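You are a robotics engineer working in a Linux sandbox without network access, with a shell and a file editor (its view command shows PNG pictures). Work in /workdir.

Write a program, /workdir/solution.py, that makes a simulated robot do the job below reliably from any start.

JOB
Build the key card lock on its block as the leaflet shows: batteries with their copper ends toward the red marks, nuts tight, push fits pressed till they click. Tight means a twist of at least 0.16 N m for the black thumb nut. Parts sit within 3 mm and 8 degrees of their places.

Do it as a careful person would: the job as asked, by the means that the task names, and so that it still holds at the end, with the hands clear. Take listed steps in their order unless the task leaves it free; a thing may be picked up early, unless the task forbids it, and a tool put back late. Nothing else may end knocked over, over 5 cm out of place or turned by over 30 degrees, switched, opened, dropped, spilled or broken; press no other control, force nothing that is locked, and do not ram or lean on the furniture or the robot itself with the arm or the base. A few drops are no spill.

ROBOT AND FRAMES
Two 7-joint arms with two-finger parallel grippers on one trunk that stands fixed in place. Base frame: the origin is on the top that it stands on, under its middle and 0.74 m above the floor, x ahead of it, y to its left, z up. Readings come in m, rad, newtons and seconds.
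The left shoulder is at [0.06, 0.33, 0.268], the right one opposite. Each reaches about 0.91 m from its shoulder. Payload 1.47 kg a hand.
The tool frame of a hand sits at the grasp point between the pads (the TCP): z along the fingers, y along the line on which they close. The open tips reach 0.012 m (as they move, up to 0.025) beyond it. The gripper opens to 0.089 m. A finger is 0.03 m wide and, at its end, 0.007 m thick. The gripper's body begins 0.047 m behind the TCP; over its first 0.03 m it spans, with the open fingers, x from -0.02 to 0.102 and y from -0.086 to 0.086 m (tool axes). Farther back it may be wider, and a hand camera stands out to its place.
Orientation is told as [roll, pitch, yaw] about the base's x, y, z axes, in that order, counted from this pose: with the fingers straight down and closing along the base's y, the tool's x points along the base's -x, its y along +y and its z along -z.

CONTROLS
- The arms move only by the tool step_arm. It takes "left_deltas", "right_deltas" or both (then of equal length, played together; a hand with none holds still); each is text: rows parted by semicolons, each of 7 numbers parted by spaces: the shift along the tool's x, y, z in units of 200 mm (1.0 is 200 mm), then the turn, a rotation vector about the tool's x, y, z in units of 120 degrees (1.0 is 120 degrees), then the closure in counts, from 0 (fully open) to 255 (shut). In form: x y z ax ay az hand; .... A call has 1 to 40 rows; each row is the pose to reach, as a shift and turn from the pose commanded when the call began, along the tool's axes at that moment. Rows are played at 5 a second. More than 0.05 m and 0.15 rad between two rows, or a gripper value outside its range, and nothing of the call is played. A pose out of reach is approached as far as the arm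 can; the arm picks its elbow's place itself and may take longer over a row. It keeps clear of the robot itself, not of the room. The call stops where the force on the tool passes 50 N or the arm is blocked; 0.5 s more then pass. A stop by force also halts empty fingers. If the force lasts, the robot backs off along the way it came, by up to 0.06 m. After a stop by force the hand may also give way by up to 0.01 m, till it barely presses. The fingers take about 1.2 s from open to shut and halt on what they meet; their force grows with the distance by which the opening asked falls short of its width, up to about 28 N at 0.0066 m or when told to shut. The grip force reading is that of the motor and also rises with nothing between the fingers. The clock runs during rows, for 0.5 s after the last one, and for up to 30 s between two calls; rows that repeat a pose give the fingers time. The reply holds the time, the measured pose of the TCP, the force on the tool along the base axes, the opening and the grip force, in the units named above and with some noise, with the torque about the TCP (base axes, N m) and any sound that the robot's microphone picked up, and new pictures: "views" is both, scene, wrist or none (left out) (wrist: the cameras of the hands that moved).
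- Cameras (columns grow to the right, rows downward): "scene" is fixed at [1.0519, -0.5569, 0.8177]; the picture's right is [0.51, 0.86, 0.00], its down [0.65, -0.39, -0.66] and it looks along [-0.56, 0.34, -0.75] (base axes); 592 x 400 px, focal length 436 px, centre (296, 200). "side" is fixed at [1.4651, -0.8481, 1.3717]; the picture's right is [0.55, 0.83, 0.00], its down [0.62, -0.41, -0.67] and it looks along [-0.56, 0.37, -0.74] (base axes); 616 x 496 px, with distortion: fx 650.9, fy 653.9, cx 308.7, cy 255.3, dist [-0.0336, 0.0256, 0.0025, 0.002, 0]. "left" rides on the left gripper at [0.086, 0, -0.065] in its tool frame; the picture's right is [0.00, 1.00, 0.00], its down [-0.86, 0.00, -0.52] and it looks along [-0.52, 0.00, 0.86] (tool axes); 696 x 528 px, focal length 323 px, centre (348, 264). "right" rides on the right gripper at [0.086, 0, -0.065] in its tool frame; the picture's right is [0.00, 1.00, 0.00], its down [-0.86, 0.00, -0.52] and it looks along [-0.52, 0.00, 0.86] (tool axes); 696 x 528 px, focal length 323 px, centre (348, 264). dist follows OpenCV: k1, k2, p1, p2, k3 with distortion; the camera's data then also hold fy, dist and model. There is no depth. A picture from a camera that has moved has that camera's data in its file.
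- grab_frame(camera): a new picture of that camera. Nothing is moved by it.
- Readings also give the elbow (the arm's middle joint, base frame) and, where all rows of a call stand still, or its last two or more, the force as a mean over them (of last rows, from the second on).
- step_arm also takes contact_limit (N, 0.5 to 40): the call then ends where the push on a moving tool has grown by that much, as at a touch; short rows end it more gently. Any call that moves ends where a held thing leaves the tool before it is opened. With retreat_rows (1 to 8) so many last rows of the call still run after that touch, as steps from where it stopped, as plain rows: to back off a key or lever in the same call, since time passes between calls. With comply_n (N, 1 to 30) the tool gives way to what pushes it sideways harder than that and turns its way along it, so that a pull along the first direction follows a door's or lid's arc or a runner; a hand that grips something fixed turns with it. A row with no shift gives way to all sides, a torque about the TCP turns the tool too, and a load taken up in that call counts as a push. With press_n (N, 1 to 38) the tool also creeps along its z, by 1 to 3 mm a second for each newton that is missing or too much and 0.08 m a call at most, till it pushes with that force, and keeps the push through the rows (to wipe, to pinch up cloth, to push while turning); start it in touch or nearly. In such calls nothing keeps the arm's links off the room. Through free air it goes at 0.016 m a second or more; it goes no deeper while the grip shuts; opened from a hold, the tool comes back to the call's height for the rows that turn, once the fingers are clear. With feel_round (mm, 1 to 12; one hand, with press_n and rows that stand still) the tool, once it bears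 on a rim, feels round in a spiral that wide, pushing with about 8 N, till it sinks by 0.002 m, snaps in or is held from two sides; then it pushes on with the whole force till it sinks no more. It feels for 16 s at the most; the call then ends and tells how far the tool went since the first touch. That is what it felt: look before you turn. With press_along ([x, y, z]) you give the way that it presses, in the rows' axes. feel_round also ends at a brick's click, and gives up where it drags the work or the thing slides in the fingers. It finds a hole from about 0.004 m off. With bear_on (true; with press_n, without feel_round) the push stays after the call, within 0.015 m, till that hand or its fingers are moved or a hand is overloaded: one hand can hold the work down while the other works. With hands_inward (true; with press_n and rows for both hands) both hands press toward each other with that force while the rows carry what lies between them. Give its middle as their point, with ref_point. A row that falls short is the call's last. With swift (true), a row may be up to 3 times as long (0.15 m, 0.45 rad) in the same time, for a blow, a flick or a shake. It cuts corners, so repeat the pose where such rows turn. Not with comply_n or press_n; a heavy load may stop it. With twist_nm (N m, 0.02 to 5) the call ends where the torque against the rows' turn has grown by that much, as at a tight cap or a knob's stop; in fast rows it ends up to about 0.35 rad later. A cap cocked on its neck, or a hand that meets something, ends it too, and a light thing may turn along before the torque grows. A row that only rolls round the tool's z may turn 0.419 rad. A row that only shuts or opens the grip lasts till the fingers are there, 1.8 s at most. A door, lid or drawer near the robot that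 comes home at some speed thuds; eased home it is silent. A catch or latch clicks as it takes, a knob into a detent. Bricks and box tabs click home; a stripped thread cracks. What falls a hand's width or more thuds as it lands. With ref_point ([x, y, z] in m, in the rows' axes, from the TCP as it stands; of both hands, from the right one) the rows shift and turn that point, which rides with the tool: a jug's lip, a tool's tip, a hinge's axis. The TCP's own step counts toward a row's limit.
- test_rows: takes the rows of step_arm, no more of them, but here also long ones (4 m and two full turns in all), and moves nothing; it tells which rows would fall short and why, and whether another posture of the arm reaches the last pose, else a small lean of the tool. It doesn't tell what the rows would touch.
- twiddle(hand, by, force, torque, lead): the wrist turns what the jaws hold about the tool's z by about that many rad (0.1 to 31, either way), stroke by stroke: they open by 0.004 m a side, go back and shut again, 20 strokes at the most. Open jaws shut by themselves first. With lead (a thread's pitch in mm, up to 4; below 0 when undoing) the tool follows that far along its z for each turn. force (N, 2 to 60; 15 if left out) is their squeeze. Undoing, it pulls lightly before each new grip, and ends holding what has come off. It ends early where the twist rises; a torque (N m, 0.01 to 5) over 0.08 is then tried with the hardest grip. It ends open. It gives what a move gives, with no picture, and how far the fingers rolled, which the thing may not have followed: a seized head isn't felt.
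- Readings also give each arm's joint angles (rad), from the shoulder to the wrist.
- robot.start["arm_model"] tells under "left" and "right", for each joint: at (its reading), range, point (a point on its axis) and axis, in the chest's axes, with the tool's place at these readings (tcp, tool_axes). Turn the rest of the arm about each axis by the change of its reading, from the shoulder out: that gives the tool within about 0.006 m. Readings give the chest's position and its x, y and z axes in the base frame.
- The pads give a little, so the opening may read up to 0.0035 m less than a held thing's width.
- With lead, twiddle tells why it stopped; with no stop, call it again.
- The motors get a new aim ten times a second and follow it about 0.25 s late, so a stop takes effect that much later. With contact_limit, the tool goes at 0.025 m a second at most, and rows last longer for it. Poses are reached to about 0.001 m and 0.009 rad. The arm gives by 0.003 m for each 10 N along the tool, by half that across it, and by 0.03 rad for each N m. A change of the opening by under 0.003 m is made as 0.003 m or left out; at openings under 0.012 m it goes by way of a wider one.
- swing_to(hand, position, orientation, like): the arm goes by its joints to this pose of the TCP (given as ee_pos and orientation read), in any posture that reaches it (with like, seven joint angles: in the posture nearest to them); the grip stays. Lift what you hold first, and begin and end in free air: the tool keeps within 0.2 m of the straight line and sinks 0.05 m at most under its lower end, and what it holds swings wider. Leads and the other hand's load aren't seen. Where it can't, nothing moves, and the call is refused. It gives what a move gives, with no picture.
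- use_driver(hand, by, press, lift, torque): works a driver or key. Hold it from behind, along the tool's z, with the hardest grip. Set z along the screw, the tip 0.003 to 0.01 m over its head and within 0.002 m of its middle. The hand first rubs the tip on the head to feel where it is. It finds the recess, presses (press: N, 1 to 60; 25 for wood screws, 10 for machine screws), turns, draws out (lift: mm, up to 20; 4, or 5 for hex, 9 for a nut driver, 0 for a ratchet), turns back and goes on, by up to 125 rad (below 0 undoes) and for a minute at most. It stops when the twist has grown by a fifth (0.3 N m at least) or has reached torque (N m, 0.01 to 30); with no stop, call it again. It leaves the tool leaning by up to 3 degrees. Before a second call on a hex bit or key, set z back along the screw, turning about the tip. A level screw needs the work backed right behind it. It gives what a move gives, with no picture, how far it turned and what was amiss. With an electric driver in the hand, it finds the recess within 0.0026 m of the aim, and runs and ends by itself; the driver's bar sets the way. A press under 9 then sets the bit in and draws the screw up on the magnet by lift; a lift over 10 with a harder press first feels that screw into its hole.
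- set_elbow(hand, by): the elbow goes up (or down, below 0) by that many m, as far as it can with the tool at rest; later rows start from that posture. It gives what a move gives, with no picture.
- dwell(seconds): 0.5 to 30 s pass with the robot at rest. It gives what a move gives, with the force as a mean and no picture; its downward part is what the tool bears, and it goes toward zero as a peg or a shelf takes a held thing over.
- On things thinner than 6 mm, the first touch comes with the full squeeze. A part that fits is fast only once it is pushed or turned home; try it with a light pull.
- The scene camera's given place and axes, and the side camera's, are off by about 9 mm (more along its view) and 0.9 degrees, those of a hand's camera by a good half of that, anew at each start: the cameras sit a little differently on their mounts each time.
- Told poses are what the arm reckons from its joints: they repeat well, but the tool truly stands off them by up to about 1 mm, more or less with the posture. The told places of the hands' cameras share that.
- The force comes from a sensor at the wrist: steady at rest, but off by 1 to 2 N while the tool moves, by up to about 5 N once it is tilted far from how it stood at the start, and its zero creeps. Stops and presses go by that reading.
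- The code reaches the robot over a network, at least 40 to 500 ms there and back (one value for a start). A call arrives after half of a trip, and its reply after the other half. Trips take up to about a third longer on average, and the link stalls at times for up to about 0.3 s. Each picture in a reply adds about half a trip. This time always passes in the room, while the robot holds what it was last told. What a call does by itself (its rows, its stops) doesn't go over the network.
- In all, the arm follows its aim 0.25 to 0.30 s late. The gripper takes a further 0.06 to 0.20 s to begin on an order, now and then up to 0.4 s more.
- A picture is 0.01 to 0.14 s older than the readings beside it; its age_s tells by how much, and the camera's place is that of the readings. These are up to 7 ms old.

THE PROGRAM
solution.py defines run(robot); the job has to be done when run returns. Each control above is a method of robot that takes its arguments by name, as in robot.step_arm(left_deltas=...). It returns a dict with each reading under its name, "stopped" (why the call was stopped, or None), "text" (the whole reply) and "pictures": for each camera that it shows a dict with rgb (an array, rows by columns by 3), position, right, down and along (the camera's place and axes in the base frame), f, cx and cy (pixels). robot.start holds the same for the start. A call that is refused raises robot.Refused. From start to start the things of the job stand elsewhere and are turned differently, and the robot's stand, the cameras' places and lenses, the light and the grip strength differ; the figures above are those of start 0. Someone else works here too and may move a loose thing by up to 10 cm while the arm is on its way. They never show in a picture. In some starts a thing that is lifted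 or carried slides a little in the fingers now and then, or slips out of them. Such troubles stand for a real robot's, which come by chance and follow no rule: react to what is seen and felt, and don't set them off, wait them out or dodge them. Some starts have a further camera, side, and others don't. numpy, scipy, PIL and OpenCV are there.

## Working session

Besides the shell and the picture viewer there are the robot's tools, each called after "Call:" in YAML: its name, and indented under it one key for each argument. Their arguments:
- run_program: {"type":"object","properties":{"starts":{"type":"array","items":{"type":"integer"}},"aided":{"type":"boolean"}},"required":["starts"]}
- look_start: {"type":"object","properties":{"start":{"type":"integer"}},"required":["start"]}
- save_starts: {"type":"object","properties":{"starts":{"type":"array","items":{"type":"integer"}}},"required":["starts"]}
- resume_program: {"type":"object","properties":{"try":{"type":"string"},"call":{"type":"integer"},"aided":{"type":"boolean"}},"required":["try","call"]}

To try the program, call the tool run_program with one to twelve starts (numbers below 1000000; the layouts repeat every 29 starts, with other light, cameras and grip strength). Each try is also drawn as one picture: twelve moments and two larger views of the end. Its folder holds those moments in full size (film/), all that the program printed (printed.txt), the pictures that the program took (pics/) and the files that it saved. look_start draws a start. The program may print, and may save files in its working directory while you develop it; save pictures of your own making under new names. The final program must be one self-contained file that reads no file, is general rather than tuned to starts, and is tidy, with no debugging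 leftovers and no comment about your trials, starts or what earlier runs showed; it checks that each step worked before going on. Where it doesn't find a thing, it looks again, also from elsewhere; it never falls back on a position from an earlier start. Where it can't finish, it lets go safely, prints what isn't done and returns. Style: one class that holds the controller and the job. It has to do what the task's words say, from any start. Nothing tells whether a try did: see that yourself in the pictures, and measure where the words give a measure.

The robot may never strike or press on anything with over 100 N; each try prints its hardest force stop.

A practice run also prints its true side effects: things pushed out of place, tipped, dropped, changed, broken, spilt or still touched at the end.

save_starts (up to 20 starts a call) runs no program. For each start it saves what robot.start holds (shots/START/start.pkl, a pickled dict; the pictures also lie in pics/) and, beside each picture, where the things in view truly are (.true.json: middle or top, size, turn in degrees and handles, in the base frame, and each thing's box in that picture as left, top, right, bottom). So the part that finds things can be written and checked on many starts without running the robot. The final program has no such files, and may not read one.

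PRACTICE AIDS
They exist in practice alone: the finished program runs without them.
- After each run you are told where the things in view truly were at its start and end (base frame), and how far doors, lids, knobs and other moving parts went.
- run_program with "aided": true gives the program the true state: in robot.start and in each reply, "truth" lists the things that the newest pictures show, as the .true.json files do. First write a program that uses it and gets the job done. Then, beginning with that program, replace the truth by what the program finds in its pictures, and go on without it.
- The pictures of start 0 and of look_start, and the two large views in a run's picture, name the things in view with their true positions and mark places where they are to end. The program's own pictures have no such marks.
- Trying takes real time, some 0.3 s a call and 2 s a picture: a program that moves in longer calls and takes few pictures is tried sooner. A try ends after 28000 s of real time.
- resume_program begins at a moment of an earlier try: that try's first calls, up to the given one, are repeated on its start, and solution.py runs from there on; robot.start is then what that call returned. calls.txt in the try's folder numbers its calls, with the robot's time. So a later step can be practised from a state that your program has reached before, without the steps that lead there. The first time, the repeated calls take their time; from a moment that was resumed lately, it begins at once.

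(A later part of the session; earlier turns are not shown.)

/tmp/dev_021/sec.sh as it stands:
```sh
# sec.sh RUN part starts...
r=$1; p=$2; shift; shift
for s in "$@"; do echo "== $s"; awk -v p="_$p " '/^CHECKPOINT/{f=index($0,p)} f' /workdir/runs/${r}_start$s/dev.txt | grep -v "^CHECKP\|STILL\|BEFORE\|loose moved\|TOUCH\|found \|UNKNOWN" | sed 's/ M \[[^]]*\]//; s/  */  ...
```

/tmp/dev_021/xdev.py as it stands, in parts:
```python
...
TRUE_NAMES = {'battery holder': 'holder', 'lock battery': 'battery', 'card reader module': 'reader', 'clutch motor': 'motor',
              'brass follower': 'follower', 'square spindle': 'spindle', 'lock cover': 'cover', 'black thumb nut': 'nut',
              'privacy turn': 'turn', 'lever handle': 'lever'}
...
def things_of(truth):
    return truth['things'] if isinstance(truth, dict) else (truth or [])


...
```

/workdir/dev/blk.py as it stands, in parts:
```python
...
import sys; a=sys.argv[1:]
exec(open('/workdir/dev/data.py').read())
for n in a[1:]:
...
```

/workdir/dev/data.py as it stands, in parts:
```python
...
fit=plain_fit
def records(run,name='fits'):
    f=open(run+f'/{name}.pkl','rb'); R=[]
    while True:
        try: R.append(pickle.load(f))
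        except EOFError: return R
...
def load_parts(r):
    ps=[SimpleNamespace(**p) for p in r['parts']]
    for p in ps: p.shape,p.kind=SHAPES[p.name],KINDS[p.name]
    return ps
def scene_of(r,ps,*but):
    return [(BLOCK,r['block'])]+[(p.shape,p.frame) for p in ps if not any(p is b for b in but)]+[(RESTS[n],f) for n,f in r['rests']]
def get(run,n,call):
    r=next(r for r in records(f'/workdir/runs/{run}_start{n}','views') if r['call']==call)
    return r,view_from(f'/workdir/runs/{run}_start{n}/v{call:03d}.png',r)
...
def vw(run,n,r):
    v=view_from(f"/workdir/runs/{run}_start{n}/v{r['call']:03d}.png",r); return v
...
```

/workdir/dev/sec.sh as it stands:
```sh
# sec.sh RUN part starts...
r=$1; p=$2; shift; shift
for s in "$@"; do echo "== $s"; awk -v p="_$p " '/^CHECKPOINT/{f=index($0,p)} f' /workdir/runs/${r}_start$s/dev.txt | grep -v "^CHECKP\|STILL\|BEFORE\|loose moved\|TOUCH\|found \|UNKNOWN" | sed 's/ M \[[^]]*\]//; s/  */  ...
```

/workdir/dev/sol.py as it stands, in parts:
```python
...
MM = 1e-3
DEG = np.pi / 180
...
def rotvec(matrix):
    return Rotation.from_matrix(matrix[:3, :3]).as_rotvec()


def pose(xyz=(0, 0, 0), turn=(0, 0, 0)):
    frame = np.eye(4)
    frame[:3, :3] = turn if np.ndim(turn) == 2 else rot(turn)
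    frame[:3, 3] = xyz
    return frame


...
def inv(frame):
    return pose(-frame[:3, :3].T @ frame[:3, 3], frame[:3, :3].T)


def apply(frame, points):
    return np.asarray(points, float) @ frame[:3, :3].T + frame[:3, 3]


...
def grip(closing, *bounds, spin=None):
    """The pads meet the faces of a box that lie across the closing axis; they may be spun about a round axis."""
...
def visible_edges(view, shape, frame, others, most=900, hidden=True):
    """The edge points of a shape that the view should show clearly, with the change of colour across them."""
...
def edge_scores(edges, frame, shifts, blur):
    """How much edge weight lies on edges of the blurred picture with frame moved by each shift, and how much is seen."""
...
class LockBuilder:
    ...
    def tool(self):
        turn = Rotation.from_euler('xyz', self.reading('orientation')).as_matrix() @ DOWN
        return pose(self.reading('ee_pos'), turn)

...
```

```bash
cd /workdir; cat dev/s3_vision.py dev/s3b_find.py
```

```text
# ---------------------------------------------------------------- pictures

def make_view(picture, correction=np.eye(4), hides=()):
    """A picture with the pose of its camera; hides lists the things that ride in front of that camera."""
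    axes = Rotation.from_matrix(np.array([picture['right'], picture['down'], picture['along']]).T).as_matrix()
    rgb, f, centre = picture['rgb'], picture['f'], np.array([picture['cx'], picture['cy']]) - 0.5
    if picture.get('dist') is not None:
        lens = np.array([[f, 0, centre[0]], [0, picture.get('fy', f), centre[1]], [0, 0, 1]])
        plain = np.array([[f, 0, centre[0]], [0, f, centre[1]], [0, 0, 1]])
        rgb = cv2.undistort(rgb, lens, np.array(picture['dist'], float), None, plain)
    told = pose(picture['position'], axes)
    return SimpleNamespace(rgb=rgb.astype(np.float32), f=f, centre=centre, told=told, camera=told @ correction,
                           hides=list(hides), blur=None, paints=None)


def project(view, points, camera=None):
    local = apply(inv(view.camera if camera is None else camera), points)
    return local[..., :2] / np.maximum(local[..., 2:], 1e-3) * view.f + view.centre


def rays_of(view, pixels):
    local = np.c_[(pixels - view.centre) / view.f, np.ones(len(pixels))]
    return local @ view.camera[:3, :3].T / np.linalg.norm(local, axis=1)[:, None]


def in_picture(view, pixels, margin=3):
    return ((pixels > margin) & (pixels < np.array(view.rgb.shape[1::-1]) - 1 - margin)).all(-1)


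def sample(image, pixels):
    """Values of an image at an array of pixels of shape (n, ..., 2)."""
    rows = pixels.reshape(len(pixels), -1, 2).astype(np.float32)
    parts = [cv2.remap(image, rows[k:k + 30000], None, cv2.INTER_LINEAR) for k in range(0, len(rows), 30000)]
    return np.concatenate(parts).reshape(pixels.shape[:-1] + image.shape[2:])


def trace(view, pixels, scene):
    """What a scene should show at these pixels: depth, paint, colour and the index of the thing (-1: the mat)."""
    eye, rays = view.camera[:3, 3], rays_of(view, pixels)
    depth, paint = np.full(len(rays), np.inf), np.zeros(len(rays), int)
    up, owner = np.ones(len(rays)), np.full(len(rays), -1)
    for index, (shape, frame) in enumerate(scene):
        to = apply(frame, shape.centre) - eye
        near = np.flatnonzero(to @ to - np.maximum(rays @ to, 0) ** 2 <= shape.radius ** 2)
        if len(near):
            distance, which, normal = cast(shape, apply(inv(frame), eye), rays[near] @ frame[:3, :3])
            hit = distance < depth[near]
            near = near[hit]
            depth[near], paint[near], owner[near] = distance[hit], shape.paint[which[hit]], index
            up[near] = np.clip(normal[hit] @ frame[2, :3], 0, 1)
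    return depth, paint, FACING_UP[paint] * up[:, None] + FACING_SIDE[paint] * (1 - up[:, None]), owner


def visible_edges(view, shape, frame, others, most=900, hidden=True):
    """The edge points of a shape that the view should show clearly, with the change of colour across them."""
    eye, scene = view.camera[:3, 3], [(shape, frame), *others, *view.hides * hidden]
    local, tangent, owner = edge_points(shape, apply(inv(frame), eye))
    world = apply(frame, local)
    pixel, depth = project(view, world), np.linalg.norm(world - eye, axis=1)
    keep = np.flatnonzero(in_picture(view, pixel))
    keep = keep[::len(keep) // (5 * most) + 1]
    keep = keep[trace(view, pixel[keep], scene)[0] > depth[keep] - 0.3 * MM]
    run = project(view, world[keep] + tangent[keep] @ frame[:3, :3].T * MM) - pixel[keep]
    length = np.linalg.norm(run, axis=1) + 1e-9
    normal = run[:, ::-1] * (1, -1) / length[:, None]
    probes = pixel[keep, None] + normal[:, None] * np.array([-2.2, -0.7, 0.7, 2.2])[:, None]
    _, paint, colour, seen = trace(view, probes.reshape(-1, 2), scene)
    paint, colour, seen = paint.reshape(-1, 4), colour.reshape(-1, 4, 3), seen.reshape(-1, 4)
    contrast = np.linalg.norm(colour[:, 2] - colour[:, 1], axis=1)
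    clutter = np.linalg.norm(colour[:, [0, 3]] - colour[:, [1, 2]], axis=2).max(1)
    good = (contrast > 14) & (clutter < 0.6 * contrast + 25) & (seen[:, 1:3] == 0).any(1)
    keep, contrast, colour, shine = keep[good], contrast[good], colour[good], SHINE[paint[good], None]
    hues = np.array([colour[:, 2] * shine[:, 2] ** k - colour[:, 1] / shine[:, 1] ** k for k in (-1, 0, 1)])
    facing, normal = np.minimum(1, length[good] * depth[keep] / view.f / MM), normal[good]
    weight = shape.weight[owner[keep]] * facing * np.clip(contrast / 80, 0.4, 1)
    parallel = np.linalg.multi_dot([normal, normal.T * weight, normal]) * normal / (weight.sum() + 1e-9)
    return SimpleNamespace(
        view=view, points=local[keep], pixel=pixel[keep], normal=normal, contrast=contrast,
        hues=(hues / np.linalg.norm(hues, axis=2, keepdims=True)).astype(np.float32),
        brightness=colour.mean((1, 2)), weight=weight * 0.6 / (parallel.sum(1) + 0.1))


def edge_strength(edges, slope):
    """How strongly colour slopes of shape (point, place, 3) resemble the changes that the edges should show."""
    return np.maximum(slope @ edges.hues.transpose(1, 2, 0), 0).max(-1)


def match_edges(edges, within):
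    """Moves each edge point across its edge to the best edge of the picture within about so many pixels."""
    reach = np.ceil(max(3, 2 * within))
    across, offsets = np.arange(-reach - 1, reach + 1.1, 0.5), np.arange(-reach, reach + 0.1, 0.5)
    line = edges.pixel[:, None] + edges.normal[:, None] * across[:, None]
    run = edges.normal[:, None, ::-1] * (1, -1)
    profile = sum(sample(edges.view.rgb, line + run * side) for side in (-1, 0, 1)) / 3
    strength = edge_strength(edges, (profile[:, 4:] + profile[:, 3:-1] - profile[:, 1:-3] - profile[:, :-4]) / 2)
    inner = strength[:, 1:-1]
    crest = (inner >= strength[:, :-2]) & (inner > strength[:, 2:])
    merit = crest * np.sqrt(inner) * np.exp(-0.5 * (offsets[1:-1] / within) ** 2)
    best, rows = merit.argmax(1) + 1, np.arange(len(merit))
    left, top, right = (strength[rows, best + k] for k in (-1, 0, 1))
    offset = offsets[best] + np.clip(0.25 * (right - left) / np.maximum(2 * top - left - right, 1e-6), -0.5, 0.5)
    edges.found = edges.pixel + edges.normal * offset[:, None]
    shade = np.clip((profile.mean((1, 2)) + 15) / (edges.brightness + 15), 0.35, 1)
    edges.trust = (merit.max(1) > 0) * np.clip((top / shade - 8) / np.minimum(0.25 * edges.contrast + 3, 30), 0, 1)
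    return edges


def misses(edges, frame, camera=None):
    return ((project(edges.view, apply(frame, edges.points), camera) - edges.found) * edges.normal).sum(-1)


def robust_step(residuals, weights, sigmas, start, scale):
    """One Gauss-Newton step of a fit that shrugs off outliers; sigmas hold the unknowns near zero."""
    base = residuals(start)
    slopes = np.array([(residuals(start + 1e-5 * unit) - base) / 1e-5 for unit in np.eye(len(start))]).T
    step, prior = np.zeros(len(start)), 1 / np.asarray(sigmas) ** 2
    for _ in range(5):
        weighted = slopes.T * weights / (1 + ((base + slopes @ step) / scale) ** 2)
        step = -np.linalg.solve(weighted @ slopes + np.diag(prior), weighted @ base + prior * start)
    return start + step


ON_TABLE = (0.02, 0.02, 0, 0, 0, 0.5)
FREE = (0.01, 0.01, 0.01, 0.1, 0.1, 0.1)


def fit(views, shape, frame, others=(), sigmas=ON_TABLE, about=None, windows=(4, 2.5, 1.5, 1)):
    """Fits a shape's pose to the edges in the views.

    sigmas tell how far it may shift along and turn about the axes of the frame about (its own, if none is given).
    The result holds the pose, the share of its edges that were found, and the matched edges."""
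    about, sigmas = frame if about is None else about, np.array(sigmas, float)
    free = np.flatnonzero(sigmas)

    def moved(values):
        twist = np.zeros(6)
        twist[free] = values
        return about @ pose(twist[:3], twist[3:]) @ inv(about) @ frame

    def residuals(values):
        at = moved(values)
        return np.concatenate([misses(edges, at) for edges in matched])

    values, matched = np.zeros(len(free)), []
    for within in windows:
        matched = [visible_edges(view, shape, moved(values), others) for view in views]
        matched = [match_edges(edges, within) for edges in matched if len(edges.points) > 12]
        if not matched:
            return SimpleNamespace(frame=frame, share=0.0, matched=[])
        weights = np.concatenate([edges.weight * edges.trust for edges in matched])
        values = robust_step(residuals, weights * 80 / (80 + weights.sum()), sigmas[free], values, 0.6 * within)
    share = weights @ np.exp(-0.5 * residuals(values) ** 2) / sum(edges.weight.sum() for edges in matched)
    return SimpleNamespace(frame=moved(values), share=share, matched=matched)


def edge_scores(edges, frame, shifts, blur):
    """How much edge weight lies on edges of the blurred picture with frame moved by each shift, and how much is seen."""
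    view, blur = edges.view, max(1.0, round(2 * blur) / 2)
    if blur != view.blur:
        soft = cv2.GaussianBlur(view.rgb, (0, 0), blur)
        view.blur, view.slopes = blur, [cv2.Sobel(soft, -1, 1 - k, k, scale=blur / 4) for k in (0, 1)]
    pixels = project(view, apply(frame, edges.points)[:, None] + shifts)
    slope = sum(sample(view.slopes[k], pixels) * edges.normal[:, k, None, None] for k in (0, 1))
    full = np.minimum(0.3 * edges.contrast + 5, 35)[:, None]
    return edges.weight @ np.tanh(edge_strength(edges, slope) / full), edges.weight @ in_picture(view, pixels)


def pixel_size(view, point):
    return np.linalg.norm(point - view.camera[:3, 3]) / view.f


def grid(x, y, step):
    """Level shifts that cover these two ranges."""
    return np.stack(np.meshgrid(*(np.arange(low, high + step / 2, step) for low, high in (x, y)), [0]), -1).reshape(-1, 3)


def seek(view, shape, frame, others, span, turn):
    """The pose within span and turn of frame, level with it, at which the shape's edges lie best in the view."""
    edges, centre = visible_edges(view, shape, frame, others, most=250), apply(frame, shape.centre)
    if len(edges.points) < 12:
        return frame
    step = max(1.5 * pixel_size(view, centre), span / 12)
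    shifts, best, best_score = grid((-span, span), (-span, span), step), frame, -1
    for angle in np.linspace(-turn, turn, 2 * int(np.ceil(turn * shape.radius / (1.5 * step))) + 1):
        turned = pose(centre, (0, 0, angle)) @ pose(-centre) @ frame
        score = edge_scores(edges, turned, shifts, 0.6 * step / pixel_size(view, centre))[0]
        if score.max() > best_score:
            best, best_score = pose(shifts[score.argmax()]) @ turned, score.max()
    return best


def calibrate(matched, frame):
    """The camera's offset on its hand and the block's pose that explain the block's edges in several views."""
    def unpack(values):
        return pose(values[:3], values[3:6]), frame @ flat(values[6], values[7], 0, values[8])

    def residuals(values):
        correction, block = unpack(values)
        return np.concatenate([misses(edges, block, pose(shift) @ edges.view.told @ correction)
                               for edges, shift in zip(matched, values[9:].reshape(-1, 3))])

    sigmas = [0.005] * 3 + [0.01] * 3 + [0.05, 0.05, 0.2] + [0.15 * MM] * 3 * len(matched)
    weights = np.concatenate([0.2 * edges.weight * edges.trust for edges in matched])
    values = np.zeros(len(sigmas))
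    for scale in (10, 3, 1, 0.6):
        values = robust_step(residuals, weights, sigmas, values, scale)
    return unpack(values)


# ---------------------------------------------------------------- finding things by their colours

def tint(rgb):
    """Brightness, redness and blueness, on scales on which a change of the light only adds to them."""
    return (np.log(rgb + 20) @ np.array([[1 / 3, 1, 0], [1 / 3, -1, -1], [1 / 3, 0, 1]])).astype(np.float32)


def mat_tint(view, block):
    """The tint of the mat, which tells what the light is like. Till the block is found, the mat is taken to be the
    greenest of the pale areas."""
    if block is not None:
        pixels = project(view, apply(block, grid(*MAT, 0.005)))
        pixels = pixels[sample(view.clear, pixels) > 0.9]
        if len(pixels) > 30:
            return np.median(tint(sample(view.rgb, pixels)), axis=0)
    areas = tint(cv2.medianBlur(view.rgb.astype(np.uint8), 15)[::4, ::4].reshape(-1, 3).astype(float))
    areas = areas[(np.abs(areas - (4.8, 0, -0.15)) < (0.8, 0.2, 0.25)).all(1)]
    if len(areas) < 100:
        return tint(FACING_UP[0])
    mat = np.median(areas[np.argsort(areas @ (0, 2, 1))[:len(areas) // 15]], axis=0)
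    for _ in range(2):
        mat = np.median(areas[np.argsort(np.linalg.norm((areas - mat)[:, 1:], axis=1))[:len(areas) // 5]], axis=0)
    return mat


def paint_maps(view, block):
    """How likely (0 to 255) each pixel is to show each paint and not the ground, which is pale and smooth."""
    seen = tint(cv2.GaussianBlur(view.rgb, (0, 0), 0.7)) - mat_tint(view, block)
    soft = cv2.GaussianBlur(seen, (0, 0), 1.2)
    rough = cv2.morphologyEx(soft, cv2.MORPH_GRADIENT, np.ones((5, 5))) @ np.float32([1, 2, 2])
    bare = (np.abs(soft - (-0.2, 0.04, 0)) < (0.75, 0.12, 0.2)).all(2) & (rough < 0.18)
    _, labels, stats, _ = cv2.connectedComponentsWithStats(cv2.morphologyEx(np.uint8(bare), cv2.MORPH_OPEN, np.ones((9, 9))))
    bare = np.float32((labels > 0) & (stats[labels, cv2.CC_STAT_AREA] > 2500))[..., None]
    sums = np.dstack([soft * bare, bare])
    sums = cv2.GaussianBlur(sums, (0, 0), 3) + 0.01 * cv2.GaussianBlur(sums, (0, 0), 15)
    ground = sums[..., :3] / (sums[..., 3:] + 1e-5)

    def nearness(wanted, sigma):
        return 1 / (1 + np.square(np.square(seen - np.float32(wanted)) @ np.float32(1 / sigma ** 2) / 5))

    def painted(colour, shine):
        wanted = tint(colour) - tint(FACING_UP[0])
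        hue = np.abs(wanted) * (0, 0.2, 0.3) + 0.12 * np.abs(wanted[1:]).sum() * np.array([0, 1, 1])
        return nearness(wanted, (0.25 * shine ** 0.5, 0.02, 0.03) + hue)

    raised_off = 1 - nearness(ground, np.array([0.08, 0.03, 0.04]))
    return np.array([np.uint8(255 * np.maximum(painted(up, shine), painted(side, shine)) * raised_off)
                     for up, side, shine in zip(FACING_UP, FACING_SIDE, SHINE)])


def uncovered(view, scene):
    """1 at the pixels that show neither a thing of the scene nor the gripper, else 0."""
    height, width = view.rgb.shape[:2]
    pixels = np.stack(np.meshgrid(np.arange(1.5, width, 4), np.arange(1.5, height, 4)), -1)
    free = trace(view, pixels.reshape(-1, 2), [*scene, *view.hides])[3].reshape(pixels.shape[:2]) < 0
    return cv2.resize(cv2.erode(free.astype(np.float32), np.ones((2, 2))), (width, height))


def likeness(views, shape, frame, shifts=np.zeros((1, 3))):
    """How well each paint of a shape shows where it should and not next to that, with frame moved by each shift."""
    pad = np.array([1, 1, 0]) * (0.004 + 0.04 * shape.radius)
    cloud = np.random.default_rng(0).uniform(shape.low - pad, shape.high + pad, (220, 3))
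    agreed, seen = np.zeros(len(shifts)), np.full(len(shifts), 0.1)
    for view in views:
        eye = apply(inv(frame), view.camera[:3, 3])
        rays = (cloud - eye) / np.linalg.norm(cloud - eye, axis=1)[:, None]
        depth, which, _ = cast(shape, eye, rays)
        hit = np.isfinite(depth)
        points = np.where(hit[:, None], eye + rays * np.where(hit, depth, 0)[:, None], cloud)
        paint = np.where(hit, shape.paint[which], 0)
        beside, group = paint[np.where(hit & (paint != paint[:, None]), rays @ rays.T, -1).argmax(1)], hit * (which + 1)
        weight = (np.bincount(group)[group] + 6.0) ** -0.6
        own, other = (part / max(part.sum(), 1e-9) for part in (weight * hit, weight * (beside != paint) * (beside > 0)))
        pixels = np.rint(project(view, apply(frame, points)[:, None] + shifts)).astype(int)
        inside = in_picture(view, pixels, 0)
        columns, rows = np.moveaxis(pixels * inside[..., None], -1, 0)
        clear = view.clear[rows, columns] * inside
        agreed += own @ (view.paints[paint[:, None], rows, columns] * clear)
        agreed -= other @ (view.paints[beside[:, None], rows, columns] * clear)
        seen += own @ clear
    return agreed / seen / 255


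def best_views(views, points, count=3):
    """The views that show these points most clearly and steeply."""
    middle = points.mean(0)
    merits = [sample(view.clear, project(view, points)).mean() * np.cos(slant(middle - view.camera[:3, 3]))
              / np.sqrt(pixel_size(view, middle)) for view in views]
    return [views[k] for k in np.argsort(merits)[::-1][:count] if merits[k] >= 0.5 * max(merits)]


def likely_spots(views, shape, spots):
    """Those of the spots for a shape's biggest solid round which the views show its paints."""
    paints, width, shown, seen = list(set(shape.paint)), 0.7 * (shape.high - shape.low)[:2].min(), 0, 0.2
    for view in views:
        pixels = project(view, spots)
        clear, size = sample(view.clear, pixels), int(width / pixel_size(view, spots.mean(0))) + 1
        shown = shown + clear * sample(cv2.blur(view.paints[paints].max(0), (size, size)), pixels)
        seen = seen + clear
    return spots[shown > 90 * seen]


def read_colours(views, scene, block):
    for view in views:
        view.clear = uncovered(view, scene)
        if view.paints is None:
            view.paints = paint_maps(view, block)


def judge(views, shape, frame, others, span, turn):
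    """Refines a rough pose, and scores it by the edges and the colours that it explains."""
    frame = seek(views[0], shape, frame, others, span, turn)
    about = pose(apply(frame, shape.centre))
    frame = fit(views, shape, frame, others, about=about, windows=(4, 2.5, 1.5, 1)).frame
    fits = [fit([view], shape, frame, others, (MM, MM, 0, 0, 0, 0.03), about, (1.5, 1)) for view in views]
    weights = [sum(edges.weight.sum() for edges in found.matched) + 1e-9 for found in fits]
    share = np.average([found.share for found in fits], weights=weights)
    return SimpleNamespace(frame=frame, share=share, score=share + likeness(views, shape, frame)[0])


def search(views, shape, lie, area, others, count, alike=1):
    """The best matches of a shape that lies so, in any turn, the best first.

    The area is a frame with a range along its x and y. alike counts the turns in which the shape looks the same."""
    step, core = max(0.0025, 0.06 * shape.radius), apply(lie, shape.mid[shape.half.prod(1).argmax()])
    lie = pose(-core * (1, 1, 0)) @ lie
    spots = likely_spots(views, shape, apply(area[0], grid(*area[1:], step)) * (1, 1, 0) + core * (0, 0, 1))
    spots = spots[distances(others, spots) > 0.002]
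    tiles, found = np.unique(np.floor(spots / max(0.1, shape.radius * 2)), axis=0, return_inverse=True)[1].ravel(), []
    for tile in np.unique(tiles):
        middle = spots[tiles == tile].mean(0)
        shifts = spots[tiles == tile] - middle
        near = best_views(views, middle + (shifts[:, None] + grid((-1, 1), (-1, 1), 1) * shape.radius / 2).reshape(-1, 3))
        for turn in np.linspace(0, 2 * np.pi / alike, int(np.pi / alike * shape.radius / step) + 1, endpoint=False):
            frame = flat(*middle[:2], 0, turn) @ lie
            colour = likeness(near, shape, frame, shifts)
            good = np.flatnonzero(colour > max(0.15, 0.6 * colour.max()))
            matched = [visible_edges(view, shape, frame, [], most=80, hidden=False) for view in near if len(good)]
            scores = [edge_scores(edges, frame, shifts[good], 0.6 * step / pixel_size(edges.view, middle))
                      for edges in matched if len(edges.points) > 12]
            if scores:
                on, seen = np.sum(scores, axis=0)
                score = colour[good] + on / (seen + 3)
                found += [(score[k], pose(shifts[good[k]]) @ frame, near) for k in np.argsort(-score)[:12]]
    rough = []
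    for _, frame, near in sorted(found, key=lambda entry: -entry[0]):
        if len(rough) < count and all(apart(shape, frame, other) > 0.4 * shape.radius or gap(frame, other)[1] > 1.2
                                      for other, _ in rough):
            rough.append((frame, near))
    matches = [judge(near, shape, frame, others, 0.2 * shape.radius, step / shape.radius) for frame, near in rough]
    return sorted(matches, key=lambda match: -match.score)


def apart(shape, frame, other):
    return np.linalg.norm(apply(frame, shape.centre) - apply(other, shape.centre))


def around(point, reach):
    return pose(point), (-reach, reach), (-reach, reach)
```

```bash
cd /workdir; cat dev/data.py; cat dev/ed.py
```

```text
import sys,os,json,glob,pickle,time
os.chdir('/tmp')
exec(open('/workdir/dev/sol.py').read()+open('/workdir/dev/xdev.py').read())
LOG=sys.stdout
fit=plain_fit
def records(run,name='fits'):
    f=open(run+f'/{name}.pkl','rb'); R=[]
    while True:
        try: R.append(pickle.load(f))
        except EOFError: return R
def view_from(png,r):
    return SimpleNamespace(rgb=cv2.imread(png)[:,:,::-1].astype(np.float32),f=r['f'],centre=r['centre'],told=r['told'],camera=r['camera'],blur=None,paints=None,hides=[(gripper_shape(round(r['width']/MM)),r['tool'])])
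# kit layout in the block frame as measured on start 0
KIT=[('holder',-285.5,-154.8,4),('battery',-245.3,-28.8,180),('battery',-245.8,-83.4,0),('battery',-330.5,-28,0),('battery',-330.7,-83.2,180),('reader',-139.5,-200.2,0),('motor',-60.3,-200.4,70),
 ('follower',244.6,-30.4,-20),('spindle',244.5,-115.5,0),('cover',-0.5,-117,0),('nut',24.6,-199.8,0),('nut',86.6,-200.1,0),('turn',154.5,-200.1,30),('lever',320.3,-35.5,0)]
def kit(block): return [(n,block@flat(x*MM,y*MM,0,a*DEG)) for n,x,y,a in KIT]
def survey(n,run='018'):
    out=[]
    for k in ('s0','s1','s2'):
        r=pickle.load(open(f'/workdir/runs/{run}_start{n}/k_{k}.pkl','rb')); out.append(view_from(f'/workdir/runs/{run}_start{n}/k_{k}.png',r))
    return out,r['block']
STARTS=[2,5,9,10,13,17,20,22,24,26]
def draw(view,scene,im=None,col=(0,255,255),z=1):
    im=cv2.resize(np.clip(view.rgb,0,255).astype(np.uint8),None,fx=z,fy=z,interpolation=cv2.INTER_CUBIC) if im is None else im
    for k,(s,f) in enumerate(scene):
        e=visible_edges(view,s,f,scene[:k]+scene[k+1:])
        for p in e.pixel:
            x,y=np.round((p+.5)*z-.5).astype(int); im[y,x]=col
    return im
def all_views(n,run='018'):
    """calibration + survey views, recalibrated together"""
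    p=f'/tmp/av_{run}_{n}.pkl'
    if os.path.exists(p): return pickle.load(open(p,'rb'))
    d=f'/workdir/runs/{run}_start{n}'
    views,B=survey(n,run); scene=[(SHAPES[a],f) for a,f in kit(B)]
    cal=[view_from(f"{d}/v{r['call']:03d}.png",r) for r in records(d) if r['who']=='calibrate_camera']
    C=inv(views[0].told)@views[0].camera
    for v in cal: v.camera=v.told@C
    m=[fit([v],BLOCK,seek(v,BLOCK,B,scene,.008,DEG),scene,FREE).matched[0] for v in cal+views]
    C2,B2=calibrate(m,B)
    for v in cal+views: v.camera=v.told@C2
    print(n,'old',show(C),show(B),'\n   new',show(C2),show(B2))
    print('   ',*[show(fit([v],BLOCK,B2,scene).frame,B2).replace(' 0.00 | ',' ').replace('-0.00 ','').replace('0.00 ','') for v in cal+views])
    pickle.dump((cal+views,B2),open(p,'wb')); return cal+views,B2
def eight_views(n):
    views,B=all_views(n); r=pickle.load(open(f'/workdir/runs/018_start{n}/k_block.pkl','rb')); v=view_from(f'/workdir/runs/018_start{n}/k_block.png',r)
    v.camera=v.told@inv(views[0].told)@views[0].camera
    for w in views: w.blur=None; w.paints=None
    return views+[v],B
def load_parts(r):
    ps=[SimpleNamespace(**p) for p in r['parts']]
    for p in ps: p.shape,p.kind=SHAPES[p.name],KINDS[p.name]
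    return ps
def scene_of(r,ps,*but):
    return [(BLOCK,r['block'])]+[(p.shape,p.frame) for p in ps if not any(p is b for b in but)]+[(RESTS[n],f) for n,f in r['rests']]
def get(run,n,call):
    r=next(r for r in records(f'/workdir/runs/{run}_start{n}','views') if r['call']==call)
    return r,view_from(f'/workdir/runs/{run}_start{n}/v{call:03d}.png',r)
def crop_at(view,point,half=60,z=2.5,scene=None,others=(),label=''):
    c=project(view,np.asarray(point)).round().astype(int)
    im=cv2.copyMakeBorder(np.clip(view.rgb,0,255).astype(np.uint8),400,400,400,400,cv2.BORDER_CONSTANT)
    c=np.clip(c,-300,[990,820]); x0,y0=c-half
    im=cv2.resize(im[y0+400:y0+400+2*half,x0+400:x0+400+2*half],None,fx=z,fy=z,interpolation=cv2.INTER_CUBIC)
    for k,(s,f) in enumerate(scene or []):
        e=visible_edges(view,s,f,list(others))
        for p in e.pixel:
            x,y=np.round((p-(x0,y0)+.5)*z-.5).astype(int)
            if 0<=x<im.shape[1] and 0<=y<im.shape[0]: im[y,x]=[(0,255,255),(255,0,255),(255,255,0)][k%3]
    cv2.putText(im,label,(3,14),0,.45,(0,255,0),1); return im
def mosaic(ims,cols,path='/tmp/m.png'):
    ims=list(ims)
    while len(ims)%cols: ims.append(ims[0]*0)
    cv2.imwrite(path,np.vstack([np.hstack(ims[i:i+cols]) for i in range(0,len(ims),cols)])[:,:,::-1])
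import inspect
def dimfit(fn,free,groups,windows=(3,2,1.2,1),posefree=(0,1,5),prior=0.3,shift=8.0,**dims):
    """groups: [frame, [(view, others)...]]; each view also gets a small free shift"""
    d={k:v.default for k,v in inspect.signature(fn).parameters.items()}; d.update(dims); nf=len(free); npf=len(posefree)
    for within in windows:
        sh=make_shape(fn(**d)); alt=[make_shape(fn(**{**d,k:d[k]+0.05}),50*MM) for k in free]
        H=np.eye(nf)*prior; g=np.zeros(nf); back=[]; allr=[]
        for G in groups:
            rows=[]
            for i,(v,o) in enumerate(G[1]):
                e=visible_edges(v,sh,G[0],o,most=500)
                if len(e.points)<12: continue
                match_edges(e,within)
                pts,_,own=edge_points(sh,apply(inv(G[0]),v.camera[:3,3]))
                from scipy.spatial import cKDTree
                own=own[cKDTree(pts).query(e.points)[1]]; nrm=(e.points-sh.mid[own])/sh.half[own]
                r0=misses(e,G[0]); P=e.points; J=[]
                for a in alt:
                    e.points=a.mid[own]+nrm*a.half[own]; J.append((misses(e,G[0])-r0)/0.05)
                e.points=P
                for k in posefree:
                    t=np.zeros(6); t[k]=1e-5; J.append((misses(e,G[0]@pose(t[:3],t[3:]))-r0)/0.01)
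                S=np.array([(misses(e,G[0],pose(u*1e-5)@v.camera)-r0)/0.01 for u in np.eye(3)]).T
                w=e.weight*e.trust; w=w/(1+(r0/(0.6*within))**2)*60/(60+w.sum()); J=np.array(J).T
                A=np.c_[J,r0]; M=A.T@(A*w[:,None]); B=A.T@(S*w[:,None])
                rows.append(M-B@np.linalg.solve(S.T@(S*w[:,None])+shift*np.eye(3),B.T)); allr+=list(np.abs(r0[e.trust>.3]))
            if not rows: back.append(None); continue
            M=sum(rows); Pp=M[nf:-1,nf:-1]+1e-3*np.eye(npf); K=np.linalg.solve(Pp,M[nf:-1])
            H+=M[:nf,:nf]-M[:nf,nf:-1]@K[:,:nf]; g+=M[:nf,-1]-M[:nf,nf:-1]@K[:,-1]; back.append(K)
        x=-np.linalg.solve(H,g)
        for k,dx in zip(free,x): d[k]+=dx
        for G,K in zip(groups,back):
            if K is not None:
                t=np.zeros(6); t[list(posefree)]=-(K[:,:nf]@x+K[:,-1])*MM; G[0]=G[0]@pose(t[:3],t[3:])
    print(fn.__name__,'med %.2f'%np.median(allr),', '.join('%s=%.2f(%.2f)'%(k,d[k],s) for k,s in zip(free,np.sqrt(np.diag(np.linalg.inv(H))))))
    return d
def sees(r,point,far=0.26,low=400):
    l=apply(inv(r['camera']),point); px=l[:2]/max(l[2],1e-3)*r['f']+r['centre']
    return r['block'] is not None and r['who']!='calibrate_camera' and np.linalg.norm(l)<far and 30<px[0]<666 and 30<px[1]<low
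def vw(run,n,r):
    v=view_from(f"/workdir/runs/{run}_start{n}/v{r['call']:03d}.png",r); return v
def pick(xs,k): return [xs[i] for i in np.unique(np.linspace(0,len(xs)-1,k).round().astype(int))] if xs else []
def sub(f,a,b,n=1):
    f='/workdir/dev/'+f
    s=open(f).read(); assert s.count(a)>=1,(f,a); assert n!=1 or s.count(a)==1,('many',f,a); open(f,'w').write(s.replace(a,b))
def between(f,a,b,new):
    f='/workdir/dev/'+f
    s=open(f).read(); i=s.index(a); j=s.index(b,i+1) if b else len(s); open(f,'w').write(s[:i]+new+s[j:])
```

```bash
cd /workdir; cat > /tmp/h1.py <<'E'
exec(open('/workdir/dev/data.py').read())
out={}
for d in sorted(glob.glob('/workdir/runs/02[12]_start*')):
    run,n=d.split('/')[-1].split('_start')
    if n in ('6','9'): continue
    for r in records(d,'views'):
        if r['who'] in ('line_up','scan') and r['held']:
            ps=load_parts(r); p=next(q for q in ps if q.name==r['held']['name'] and np.allclose(q.frame,r['held']['frame']))
            v=vw(run,n,r); others=scene_of(r,ps,p); tool=r['tool']
            about=tool@pose(apply(p.in_hand,p.grip.centre))
            e=visible_edges(v,p.shape,p.frame,others,most=250)
            if len(e.points)<12: print('few',p.name,n); continue
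            zs=np.arange(-3,8.1,0.5)*MM
            sc=edge_scores(e,p.frame,zs[:,None]*tool[:3,2],1)[0]/e.weight.sum()
            f0=pose(zs[sc.argmax()]*tool[:3,2])@p.frame
            f=fit([v],p.shape,f0,others,(0.0003,0.0003,0.002,0.005,0.01,0.005),about,windows=(2.5,1.5,1))
            dd=(apply(f.frame,p.grip.centre)-apply(p.frame,p.grip.centre))@tool[:3,:3]/MM
            rv=rotvec(inv(tool)@f.frame@inv(p.frame)@tool)/DEG
            t=min((t for t in things_of(r['truth']) if TRUE_NAMES.get(t['name'])==p.name),key=lambda t:np.linalg.norm(t['centre']-apply(p.frame,p.shape.centre)),default=None)
            tt=(t['centre']-apply(p.frame,p.shape.centre))@tool[:3,:3]/MM if t else np.zeros(3)*np.nan
            out.setdefault(p.name,[]).append((f'{n}/{r["call"]}{r["who"][0]}',dd,rv,f.share,tt,t and t['tilt']))
pickle.dump(out,open('/tmp/h1.pkl','wb'))
for k,L in out.items():
    print(k,len(L),'share %.2f..%.2f'%(min(l[3] for l in L),np.median([l[3] for l in L])))
    print('   ',' '.join('%s %.1f|%.1f'%(l[0],l[1][2],l[4][2])+('(p%.1f t%d)'%(l[2][1],l[5]) if abs(l[2][1])>1.2 or (l[5] or 0)>1 and k!='battery' else '') for l in L))
E
python /tmp/h1.py
```

```text
holder 15 share 0.77..0.82
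    1/61l -1.2|-0.7 2/120l -1.0|-0.7 20/61l -1.0|-0.7 22/111l -0.1|-0.1 24/61l -0.7|0.2 26/61l -0.7|-0.7 4/61l -1.3|-0.7 5/61l -1.8|-0.5 7/61l -1.1|-0.3 33/35l -0.2|0.1 33/74s 0.1|-0.0 38/57l -0.0|-0.6 38/96s -0.3|-0.5 49/35l -0.3|-0.1 49/74s -0.3|-0.1
battery 49 share 0.31..0.61
    1/146l -0.5|0.3 1/172l -0.7|0.6 1/198l -0.5|-0.6 1/249l -0.8|0.7 2/144l 0.0|0.1 2/170l -0.4|0.6 2/196l -0.9|0.9 2/225l 0.0|0.6 20/85l -1.2|0.4 20/113l -0.8|0.0 20/139l -0.8|0.1 20/168l -0.7|0.3 22/136l -0.0|0.2 22/164l -0.4|0.6 22/192l 0.3|0.5 22/231l -0.3|0.6 24/86l 1.0|0.7 24/112l -0.3|0.1 24/138l -1.0|-0.1 24/167l -1.3|0.5 26/86l -0.0|1.0 26/112l -0.7|-0.3 26/138l -0.1|0.2 26/167l -0.3|0.7 4/85l -0.5|0.5 4/111l -1.1|-0.4 4/185l -0.8|-0.6 4/212l -0.6|0.1 5/88l -1.1|0.1 5/114l -0.1|0.2 5/142l -0.6|0.5 5/171l -1.6|-0.5 7/86l -0.4|-0.2 7/112l 0.5|1.5 7/140l -0.2|0.5 7/216l 1.0|1.5 7/395l -1.2|0.6 33/106l 1.5|2.3 33/145s 0.0|1.7 33/169l -0.4|-0.5 33/208s 0.1|0.5 38/129l 0.6|0.1 38/168s 0.8|1.2 38/194l -0.6|-0.4 38/233s -0.1|-0.1 49/107l -0.5|0.1 49/146s 0.1|0.2 49/172l -0.8|-0.6 49/211s -0.1|-0.7
reader 21 share 0.48..0.60
    1/277l -0.6|-0.2 2/254l -0.4|0.7 20/196l 0.2|0.2 22/260l -0.6|-0.0 24/195l -0.3|0.9 26/195l -0.6|0.1 4/241l 0.0|0.7 5/200l 2.3|3.2(p-0.3 t2) 7/423l -0.8|0.6 31/34l -0.2|-0.3 31/73s 0.4|0.1 33/232l 0.1|0.7 33/271s 0.1|0.5(p0.1 t2) 34/34l -1.0|-0.6 34/73s 1.6|-0.3(p-0.1 t4) 38/257l -0.1|0.5 38/296s 0.0|-0.4(p-0.0 t5) 49/238l -1.0|-0.0 49/277s 0.8|-0.3(p0.1 t4) 51/37l -0.1|0.4 51/76s -0.4|-0.8(p0.1 t2)
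motor 15 share 0.44..0.52
    1/313l -0.9|-0.8 2/329l -1.1|-0.3 20/277l -0.5|-0.5 22/292l -0.3|-0.3 24/221l -0.7|-0.5 26/258l -0.9|-0.8 4/277l -1.1|-0.4 5/353l -1.3|-0.0 7/449l -1.4|-1.2 31/105l -0.6|-0.5 31/144s 0.2|-0.8 34/119l 0.1|-0.3 34/158s 0.5|-0.7 51/108l 1.6|1.2 51/147s 2.2|1.0
follower 15 share 0.41..0.58
    1/338l 0.4|0.5 2/354l 0.1|0.5 20/302l -0.2|-0.1 22/317l -0.1|-0.1 24/295l 0.0|-0.3 26/287l 0.7|0.2 4/300l 0.4|0.9 5/378l -0.4|-0.0 7/548l -0.8|-0.4 31/177l 0.6|-0.1 31/216s 0.1|0.1 34/190l 0.0|0.3 34/229s -0.2|0.3 51/180l -0.2|0.1 51/219s 1.0|-0.8(p0.4 t5)
cover 14 share 0.62..0.73
    1/462l -0.8|0.6 2/462l -0.5|0.2 20/352l -0.6|0.9 22/359l -0.8|0.4 24/357l -0.9|0.4 26/386l -0.2|-0.0 4/374l -0.7|-0.3 4/537l -0.3|0.4 5/490l -0.7|0.6 7/614l -1.1|-0.3 30/34l -0.1|-0.0 30/74s -0.6|0.1 55/34l -0.1|0.4 55/74s 4.8|5.4
nut 22 share 0.12..0.41
    1/490l -0.2|0.1 1/517l -0.4|-0.3 2/490l -0.6|-0.7 2/517l -0.1|-0.1 20/376l -0.8|-0.7 20/413l -0.3|0.1 22/381l -0.8|-0.7 22/434l -0.2|-0.1 22/566l -0.1|-1.0 22/689l -0.7|-0.3 24/379l 0.1|-0.1 24/451l -0.3|-0.4 26/408l -0.4|-0.3 26/441l -0.2|-0.2 4/583l -0.7|-0.2 4/608l -0.3|-0.3 5/528l -0.4|0.1 5/561l -0.3|-0.2 7/644l 0.1|-0.5 7/708l 0.4|-0.6 7/840l -0.5|-0.1 7/963l -0.8|-0.8
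turn 15 share 0.57..0.72
    1/542l -0.1|-0.7 2/546l -0.6|-0.1 20/438l -0.8|-0.2 22/714l -0.6|-0.3 24/482l -0.8|0.0 26/468l -0.5|-0.7 4/635l -0.4|-0.9 5/586l -1.0|-1.2 7/1015l -0.8|-0.3 30/103l 0.1|0.1 30/142s -0.1|-0.8 36/49l 0.8|-0.1 36/88s -1.1|-0.6 55/103l 0.5|-0.4 55/142s -0.5|-0.7
lever 7 share 0.49..0.64
    1/567l -0.6|0.0 2/570l -1.3|-0.3 20/463l -1.0|-0.5 22/739l -1.2|0.0 26/493l 0.1|1.1 4/659l -0.2|1.3 7/1095l 0.1|0.1
spindle 11 share 0.58..0.73
    2/441l 0.0|-0.9 20/327l -0.5|-0.5 22/338l -1.0|-1.0 26/365l 0.6|0.5 4/331l 0.7|1.4 31/245l -0.6|-0.0 31/284s 0.8|0.0 34/258l 0.9|0.9 34/297s 0.0|1.0 51/248l -0.7|-0.8 51/287s 0.4|-0.3
```

```bash
cd /workdir; for s in 31 34 51 33 38 49; do echo "== $s"; grep "^SCAN reader" runs/022_start$s/dev.txt | cut -c13-; sh dev/sec.sh 022 reader $s | awk '/eased/{n++} n>=2' | grep -v "measure_block\|step_arm\] the"| tail -n +2 | head -12; done
```

```text
== 31
x: -1.9,0.1>7.5 -0.6,0.2>5.3 -0.6,-0.0>5.8 -0.7,0.0>5.4 -0.6,0.4>5.4 -0.2,-0.3>6.5 -0.1,0.5>5.3 2.8,0.2>6.2 2.6,-0.3>6.4
y: -0.2,-1.8>5.7 -0.0,-1.7>5.5 -0.3,-0.7>5.4 -0.1,-0.4>5.2 -0.2,-0.0>5.8 -0.1,0.6>6.1 -0.3,0.9>6.1 -0.1,0.7>5.3 0.8,3.1>6.0
 touch (-2.81 -0.81 2.39 | -0.49 -0.14 -0.66) F [-1.1 -0.2 0.3] w 20.0
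 press 12 (-2.75 -0.87 2.16 | 0.02 -0.83 -0.14) F [-0.9 -1.1 11. ] w 20.0
 [86 step_arm] heard: snap
 press 21 (-2.48 -0.55 0.66 | 0.02 -0.83 -0.14) F [ 0.2 -0.2 19.3] w 20.0
 eased 0.9 s (-2.48 -0.54 0.66 | 0.02 -0.83 -0.02) F [ 1.1 0.3 -1.4] w 20.0
 91 measure_seated reader moved (-0.26 -0.24 0.00 | 0.00 0.00 -0.61) share 0.79 at (10.74 -0.24 42.00 | 0.00 0.00 -0.61)
 TRUE reader off by [1.4 0.4 1.1] yaw 1 tilt 3
== 34
x: -0.5,-0.4>6.6 -1.0,0.7>5.9 -2.1,-0.0>7.7 -1.1,-0.5>6.4 -1.3,0.2>5.7 1.5,0.2>6.1 1.5,-0.6>6.1 0.6,0.1>5.8 2.9,0.4>6.0
y: -1.1,-1.7>5.2 0.6,-2.0>5.4 -1.2,-1.1>6.2 0.7,-0.3>5.6 -1.1,0.2>6.8 -1.3,0.1>5.3 1.6,1.0>5.7 0.1,1.1>5.5 -0.2,2.1>5.7
 touch (-1.40 -1.01 3.88 | 0.64 -3.97 0.20) F [0.3 0.3 1.3] w 20.4
 press 12 (-1.42 -0.62 3.05 | 0.52 -4.49 0.09) F [-2.4 -0.4 13.3] w 20.4
 press 21 (-1.33 -0.58 2.78 | 0.12 -4.66 0.10) F [-2.7 -0.4 22. ] w 20.4
 press 30 (-1.06 -0.63 2.16 | 0.35 -5.23 0.15) F [-1. 0.2 30.9] w 20.4
 press 38 (-0.38 -0.34 1.85 | 0.64 -5.86 0.08) F [ 1.7 -0.5 37. ] w 20.1
 eased 1.1 s (-0.28 -0.33 1.85 | 0.64 -5.86 0.08) F [1. 0.5 0.7] w 20.1
 touch tip [10.98 0.81 65.29] F [-0.1 0.6 0.7] w 0.0
 press 12 tip [11.27 0.5 64.79] F [-1.7 0.3 12.8] w 0.0
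 press 21 tip [11.17 0.49 64.59] F [-0.5 -0.6 20.6] w 0.0
 press 30 tip [11.97 0.48 64.09] F [-0.8 0.4 30.5] w 0.0
 press 38 tip [12.05 0.44 63.89] F [ 1. 0.9 37.1] w 0.0
 eased 1.1 s tip [11.61 0.29 64.39] F [-0.7 0.4 2. ] w 0.0
== 51
x: -1.9,0.5>6.2 -0.2,-0.2>6.5 -0.2,0.1>5.6 -0.7,0.1>5.7 -0.5,0.4>6.3 -0.4,0.1>6.0 -0.1,0.1>6.7 2.1,0.1>6.3 -0.5,0.0>6.1
y: 1.8,-2.1>6.1 -0.5,-1.2>5.8 -0.3,-0.8>6.1 -0.1,-0.7>7.7 -0.4,0.3>6.4 -0.1,0.4>6.1 -0.2,1.1>7.1 -0.3,1.3>6.0 0.4,1.7>5.3
 touch (-0.03 0.53 4.06 | 1.16 1.44 0.41) F [ 0.5 -0.3 0.4] w 20.3
 press 12 (0.20 0.69 3.32 | 1.05 0.63 0.35) F [ 0. -1.2 10.4] w 20.3
 [89 step_arm] heard: snap
 press 21 (0.15 0.82 0.61 | 0.76 0.75 0.24) F [-1.1 -0.2 18.8] w 20.3
 eased 1.2 s (0.25 0.85 0.61 | 0.76 0.75 0.24) F [-0.4 0.1 0.9] w 20.3
 94 measure_seated reader moved (-0.02 0.10 -0.00 | -0.00 0.00 -0.06) share 0.73 at (10.98 0.10 42.00 | -0.00 -0.00 -0.06)
 TRUE reader off by [ 0.4 -0.1 1.2] yaw 1 tilt 2
== 33
x: -1.7,0.0>7.6 -0.4,-0.0>7.6 -0.3,-0.0>7.0 -0.6,-0.0>6.7 -0.6,0.1>6.9 -0.3,-0.2>7.9 -0.3,0.4>6.8 -0.1,0.5>7.2 1.4,-0.2>6.3
y: 0.7,-1.4>5.9 -0.5,-1.6>6.9 -0.2,-0.8>7.6 -0.3,-0.5>6.8 -0.4,-0.1>7.2 -0.2,0.2>7.4 -0.1,0.9>7.0 -0.3,1.2>6.6 0.9,2.6>6.6
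 touch (-0.73 -0.87 4.80 | 0.01 -3.79 -1.26) F [ 0.6 -0.3 0.7] w 20.5
 touch (-0.76 1.24 6.13 | -0.07 0.79 0.45) F [-0.1 -0.7 0.2] w 20.5
 touch (-0.70 0.35 6.23 | -0.12 -0.41 0.05) F [ 0.2 -0.5 -0.6] w 20.5
 touch (-0.54 0.13 6.30 | 0.28 -0.12 -0.24) F [ 0.7 -0.6 -0.2] w 20.5
 touch (-0.58 -0.54 6.21 | -0.24 -0.12 0.34) F [ 0.2 -0.3 -0.5] w 20.5
 touch (-0.94 -0.29 5.17 | 0.22 0.28 -0.23) F [-1.7 -0.1 1.8] w 20.5
 touch (-0.73 -0.50 5.49 | -0.47 0.16 0.22) F [-3.8 -1.5 1.8] w 20.5
 touch (-0.61 0.82 5.87 | 0.28 0.28 -0.23) F [-0.5 0.5 0. ] w 20.5
 touch (-0.66 0.32 5.70 | -0.12 -0.01 0.17) F [ 0.8 -0.3 0. ] w 20.5
 touch (-0.89 -0.33 6.33 | -0.07 -0.41 -0.35) F [ 2.7 0.6 -0.4] w 20.5
 touch (-0.75 -0.80 6.22 | 0.45 -0.30 0.05) F [ 3.3 -0.3 0. ] w 20.5
 touch (-0.81 -1.19 5.29 | -0.12 0.10 0.05) F [ 0.4 -0.3 0. ] w 20.5
== 38
x: -1.2,-0.2>7.9 -0.6,0.7>7.1 -0.9,-0.6>7.0 -0.9,-0.7>6.5 -0.8,0.3>6.5 -0.6,-0.6>6.7 -0.6,-0.5>7.0 1.9,0.2>6.0 2.5,-0.1>6.3
y: 0.0,-1.3>5.5 0.2,-2.3>6.0 -0.9,-1.1>6.7 -0.9,-1.0>7.0 -0.8,-1.1>6.6 -1.1,0.4>5.5 1.5,1.5>5.5 -1.3,0.5>4.9 0.9,2.7>5.6
 touch (-7.51 2.43 5.08 | -0.10 -0.28 -2.02) F [ 0.7 -0.7 0.1] w 20.3
 touch (-1.21 -0.24 5.04 | -0.09 0.17 0.38) F [-0.4 -3.7 2.2] w 20.3
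 touch (-1.11 0.32 5.62 | 0.02 0.28 -0.38) F [-0.1 -3.7 0.8] w 20.3
 touch (1.25 1.16 4.99 | 0.14 -0.51 0.30) F [-0.2 -1. 0.6] w 20.3
 touch (-1.38 -1.57 5.92 | -0.21 0.40 -0.11) F [-0.7 -2.3 0.2] w 20.3
 touch (-1.11 -1.41 5.54 | 0.20 -0.00 -0.17) F [-1.3 -4.4 2.8] w 20.3
 touch (-1.13 -1.37 5.73 | -0.09 0.28 -0.21) F [-0.5 -1.9 0.9] w 20.3
 touch (-1.12 0.94 4.74 | 0.08 -0.00 -0.28) F [ 0.4 -3. 1. ] w 20.3
 touch (-1.20 1.06 5.04 | 0.08 -0.00 0.23) F [ 0.1 -0.9 0.7] w 20.3
 touch (-1.31 -0.10 5.49 | -0.32 -0.28 -0.30) F [ 0.8 -0.3 0.4] w 20.3
 touch (-1.25 -0.28 5.13 | 0.20 0.11 0.22) F [ 0.4 -0.3 0.6] w 20.3
 touch (-1.29 -1.83 4.87 | -0.21 -0.17 -0.26) F [ 0.4 -0.7 0.8] w 20.3
== 49
x: -0.3,0.1>7.4 -1.0,-0.6>5.6 -1.0,0.6>6.5 -1.2,-0.0>6.9 -1.1,0.3>6.7 0.8,-0.2>5.5 -1.5,-0.7>6.0 3.9,1.1>5.9 1.4,0.0>5.7
y: -0.7,-2.2>5.7 0.7,-1.4>5.6 -0.1,-0.5>5.0 -1.3,-0.9>6.3 1.1,0.5>5.5 -1.5,0.4>6.8 0.7,0.9>5.4 -1.3,1.1>5.4 1.3,2.4>5.6
 touch (-1.52 0.03 3.08 | 0.37 -1.27 0.38) F [ 1.1 0.5 -0.2] w 20.3
 press 12 (-1.17 0.04 2.23 | -0.26 -1.91 0.38) F [ 0.1 0. 10.5] w 20.3
 press 21 (-1.13 -0.40 1.36 | -0.37 -2.19 0.56) F [-2.1 -0.2 20.9] w 20.3
 press 30 (-0.98 -0.48 1.21 | -0.37 -2.60 0.67) F [-1. 0.1 29.6] w 20.3
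 press 38 (-1.00 -0.39 0.20 | -0.54 -2.54 0.68) F [ 0.5 1.2 37.1] w 20.3
 eased 1.2 s (-0.90 -0.40 0.30 | -0.54 -2.54 0.68) F [0.4 0. 0.1] w 20.3
 touch tip [10.98 -0.07 64.59] F [ 0.1 -0.4 0.5] w 0.0
 press 12 tip [11.1 -0.12 64.39] F [-0.4 0. 12.5] w 0.0
 press 21 tip [11.18 -0.22 64.29] F [-1.1 -0.5 20.3] w 0.0
 press 30 tip [11.19 -0.23 64.2 ] F [-0.4 0.2 29.3] w 0.0
 [303 step_arm] heard: snap
 press 38 tip [13.15 -0.03 62.2 ] F [-1.5 0.9 39.1] w 0.0
```

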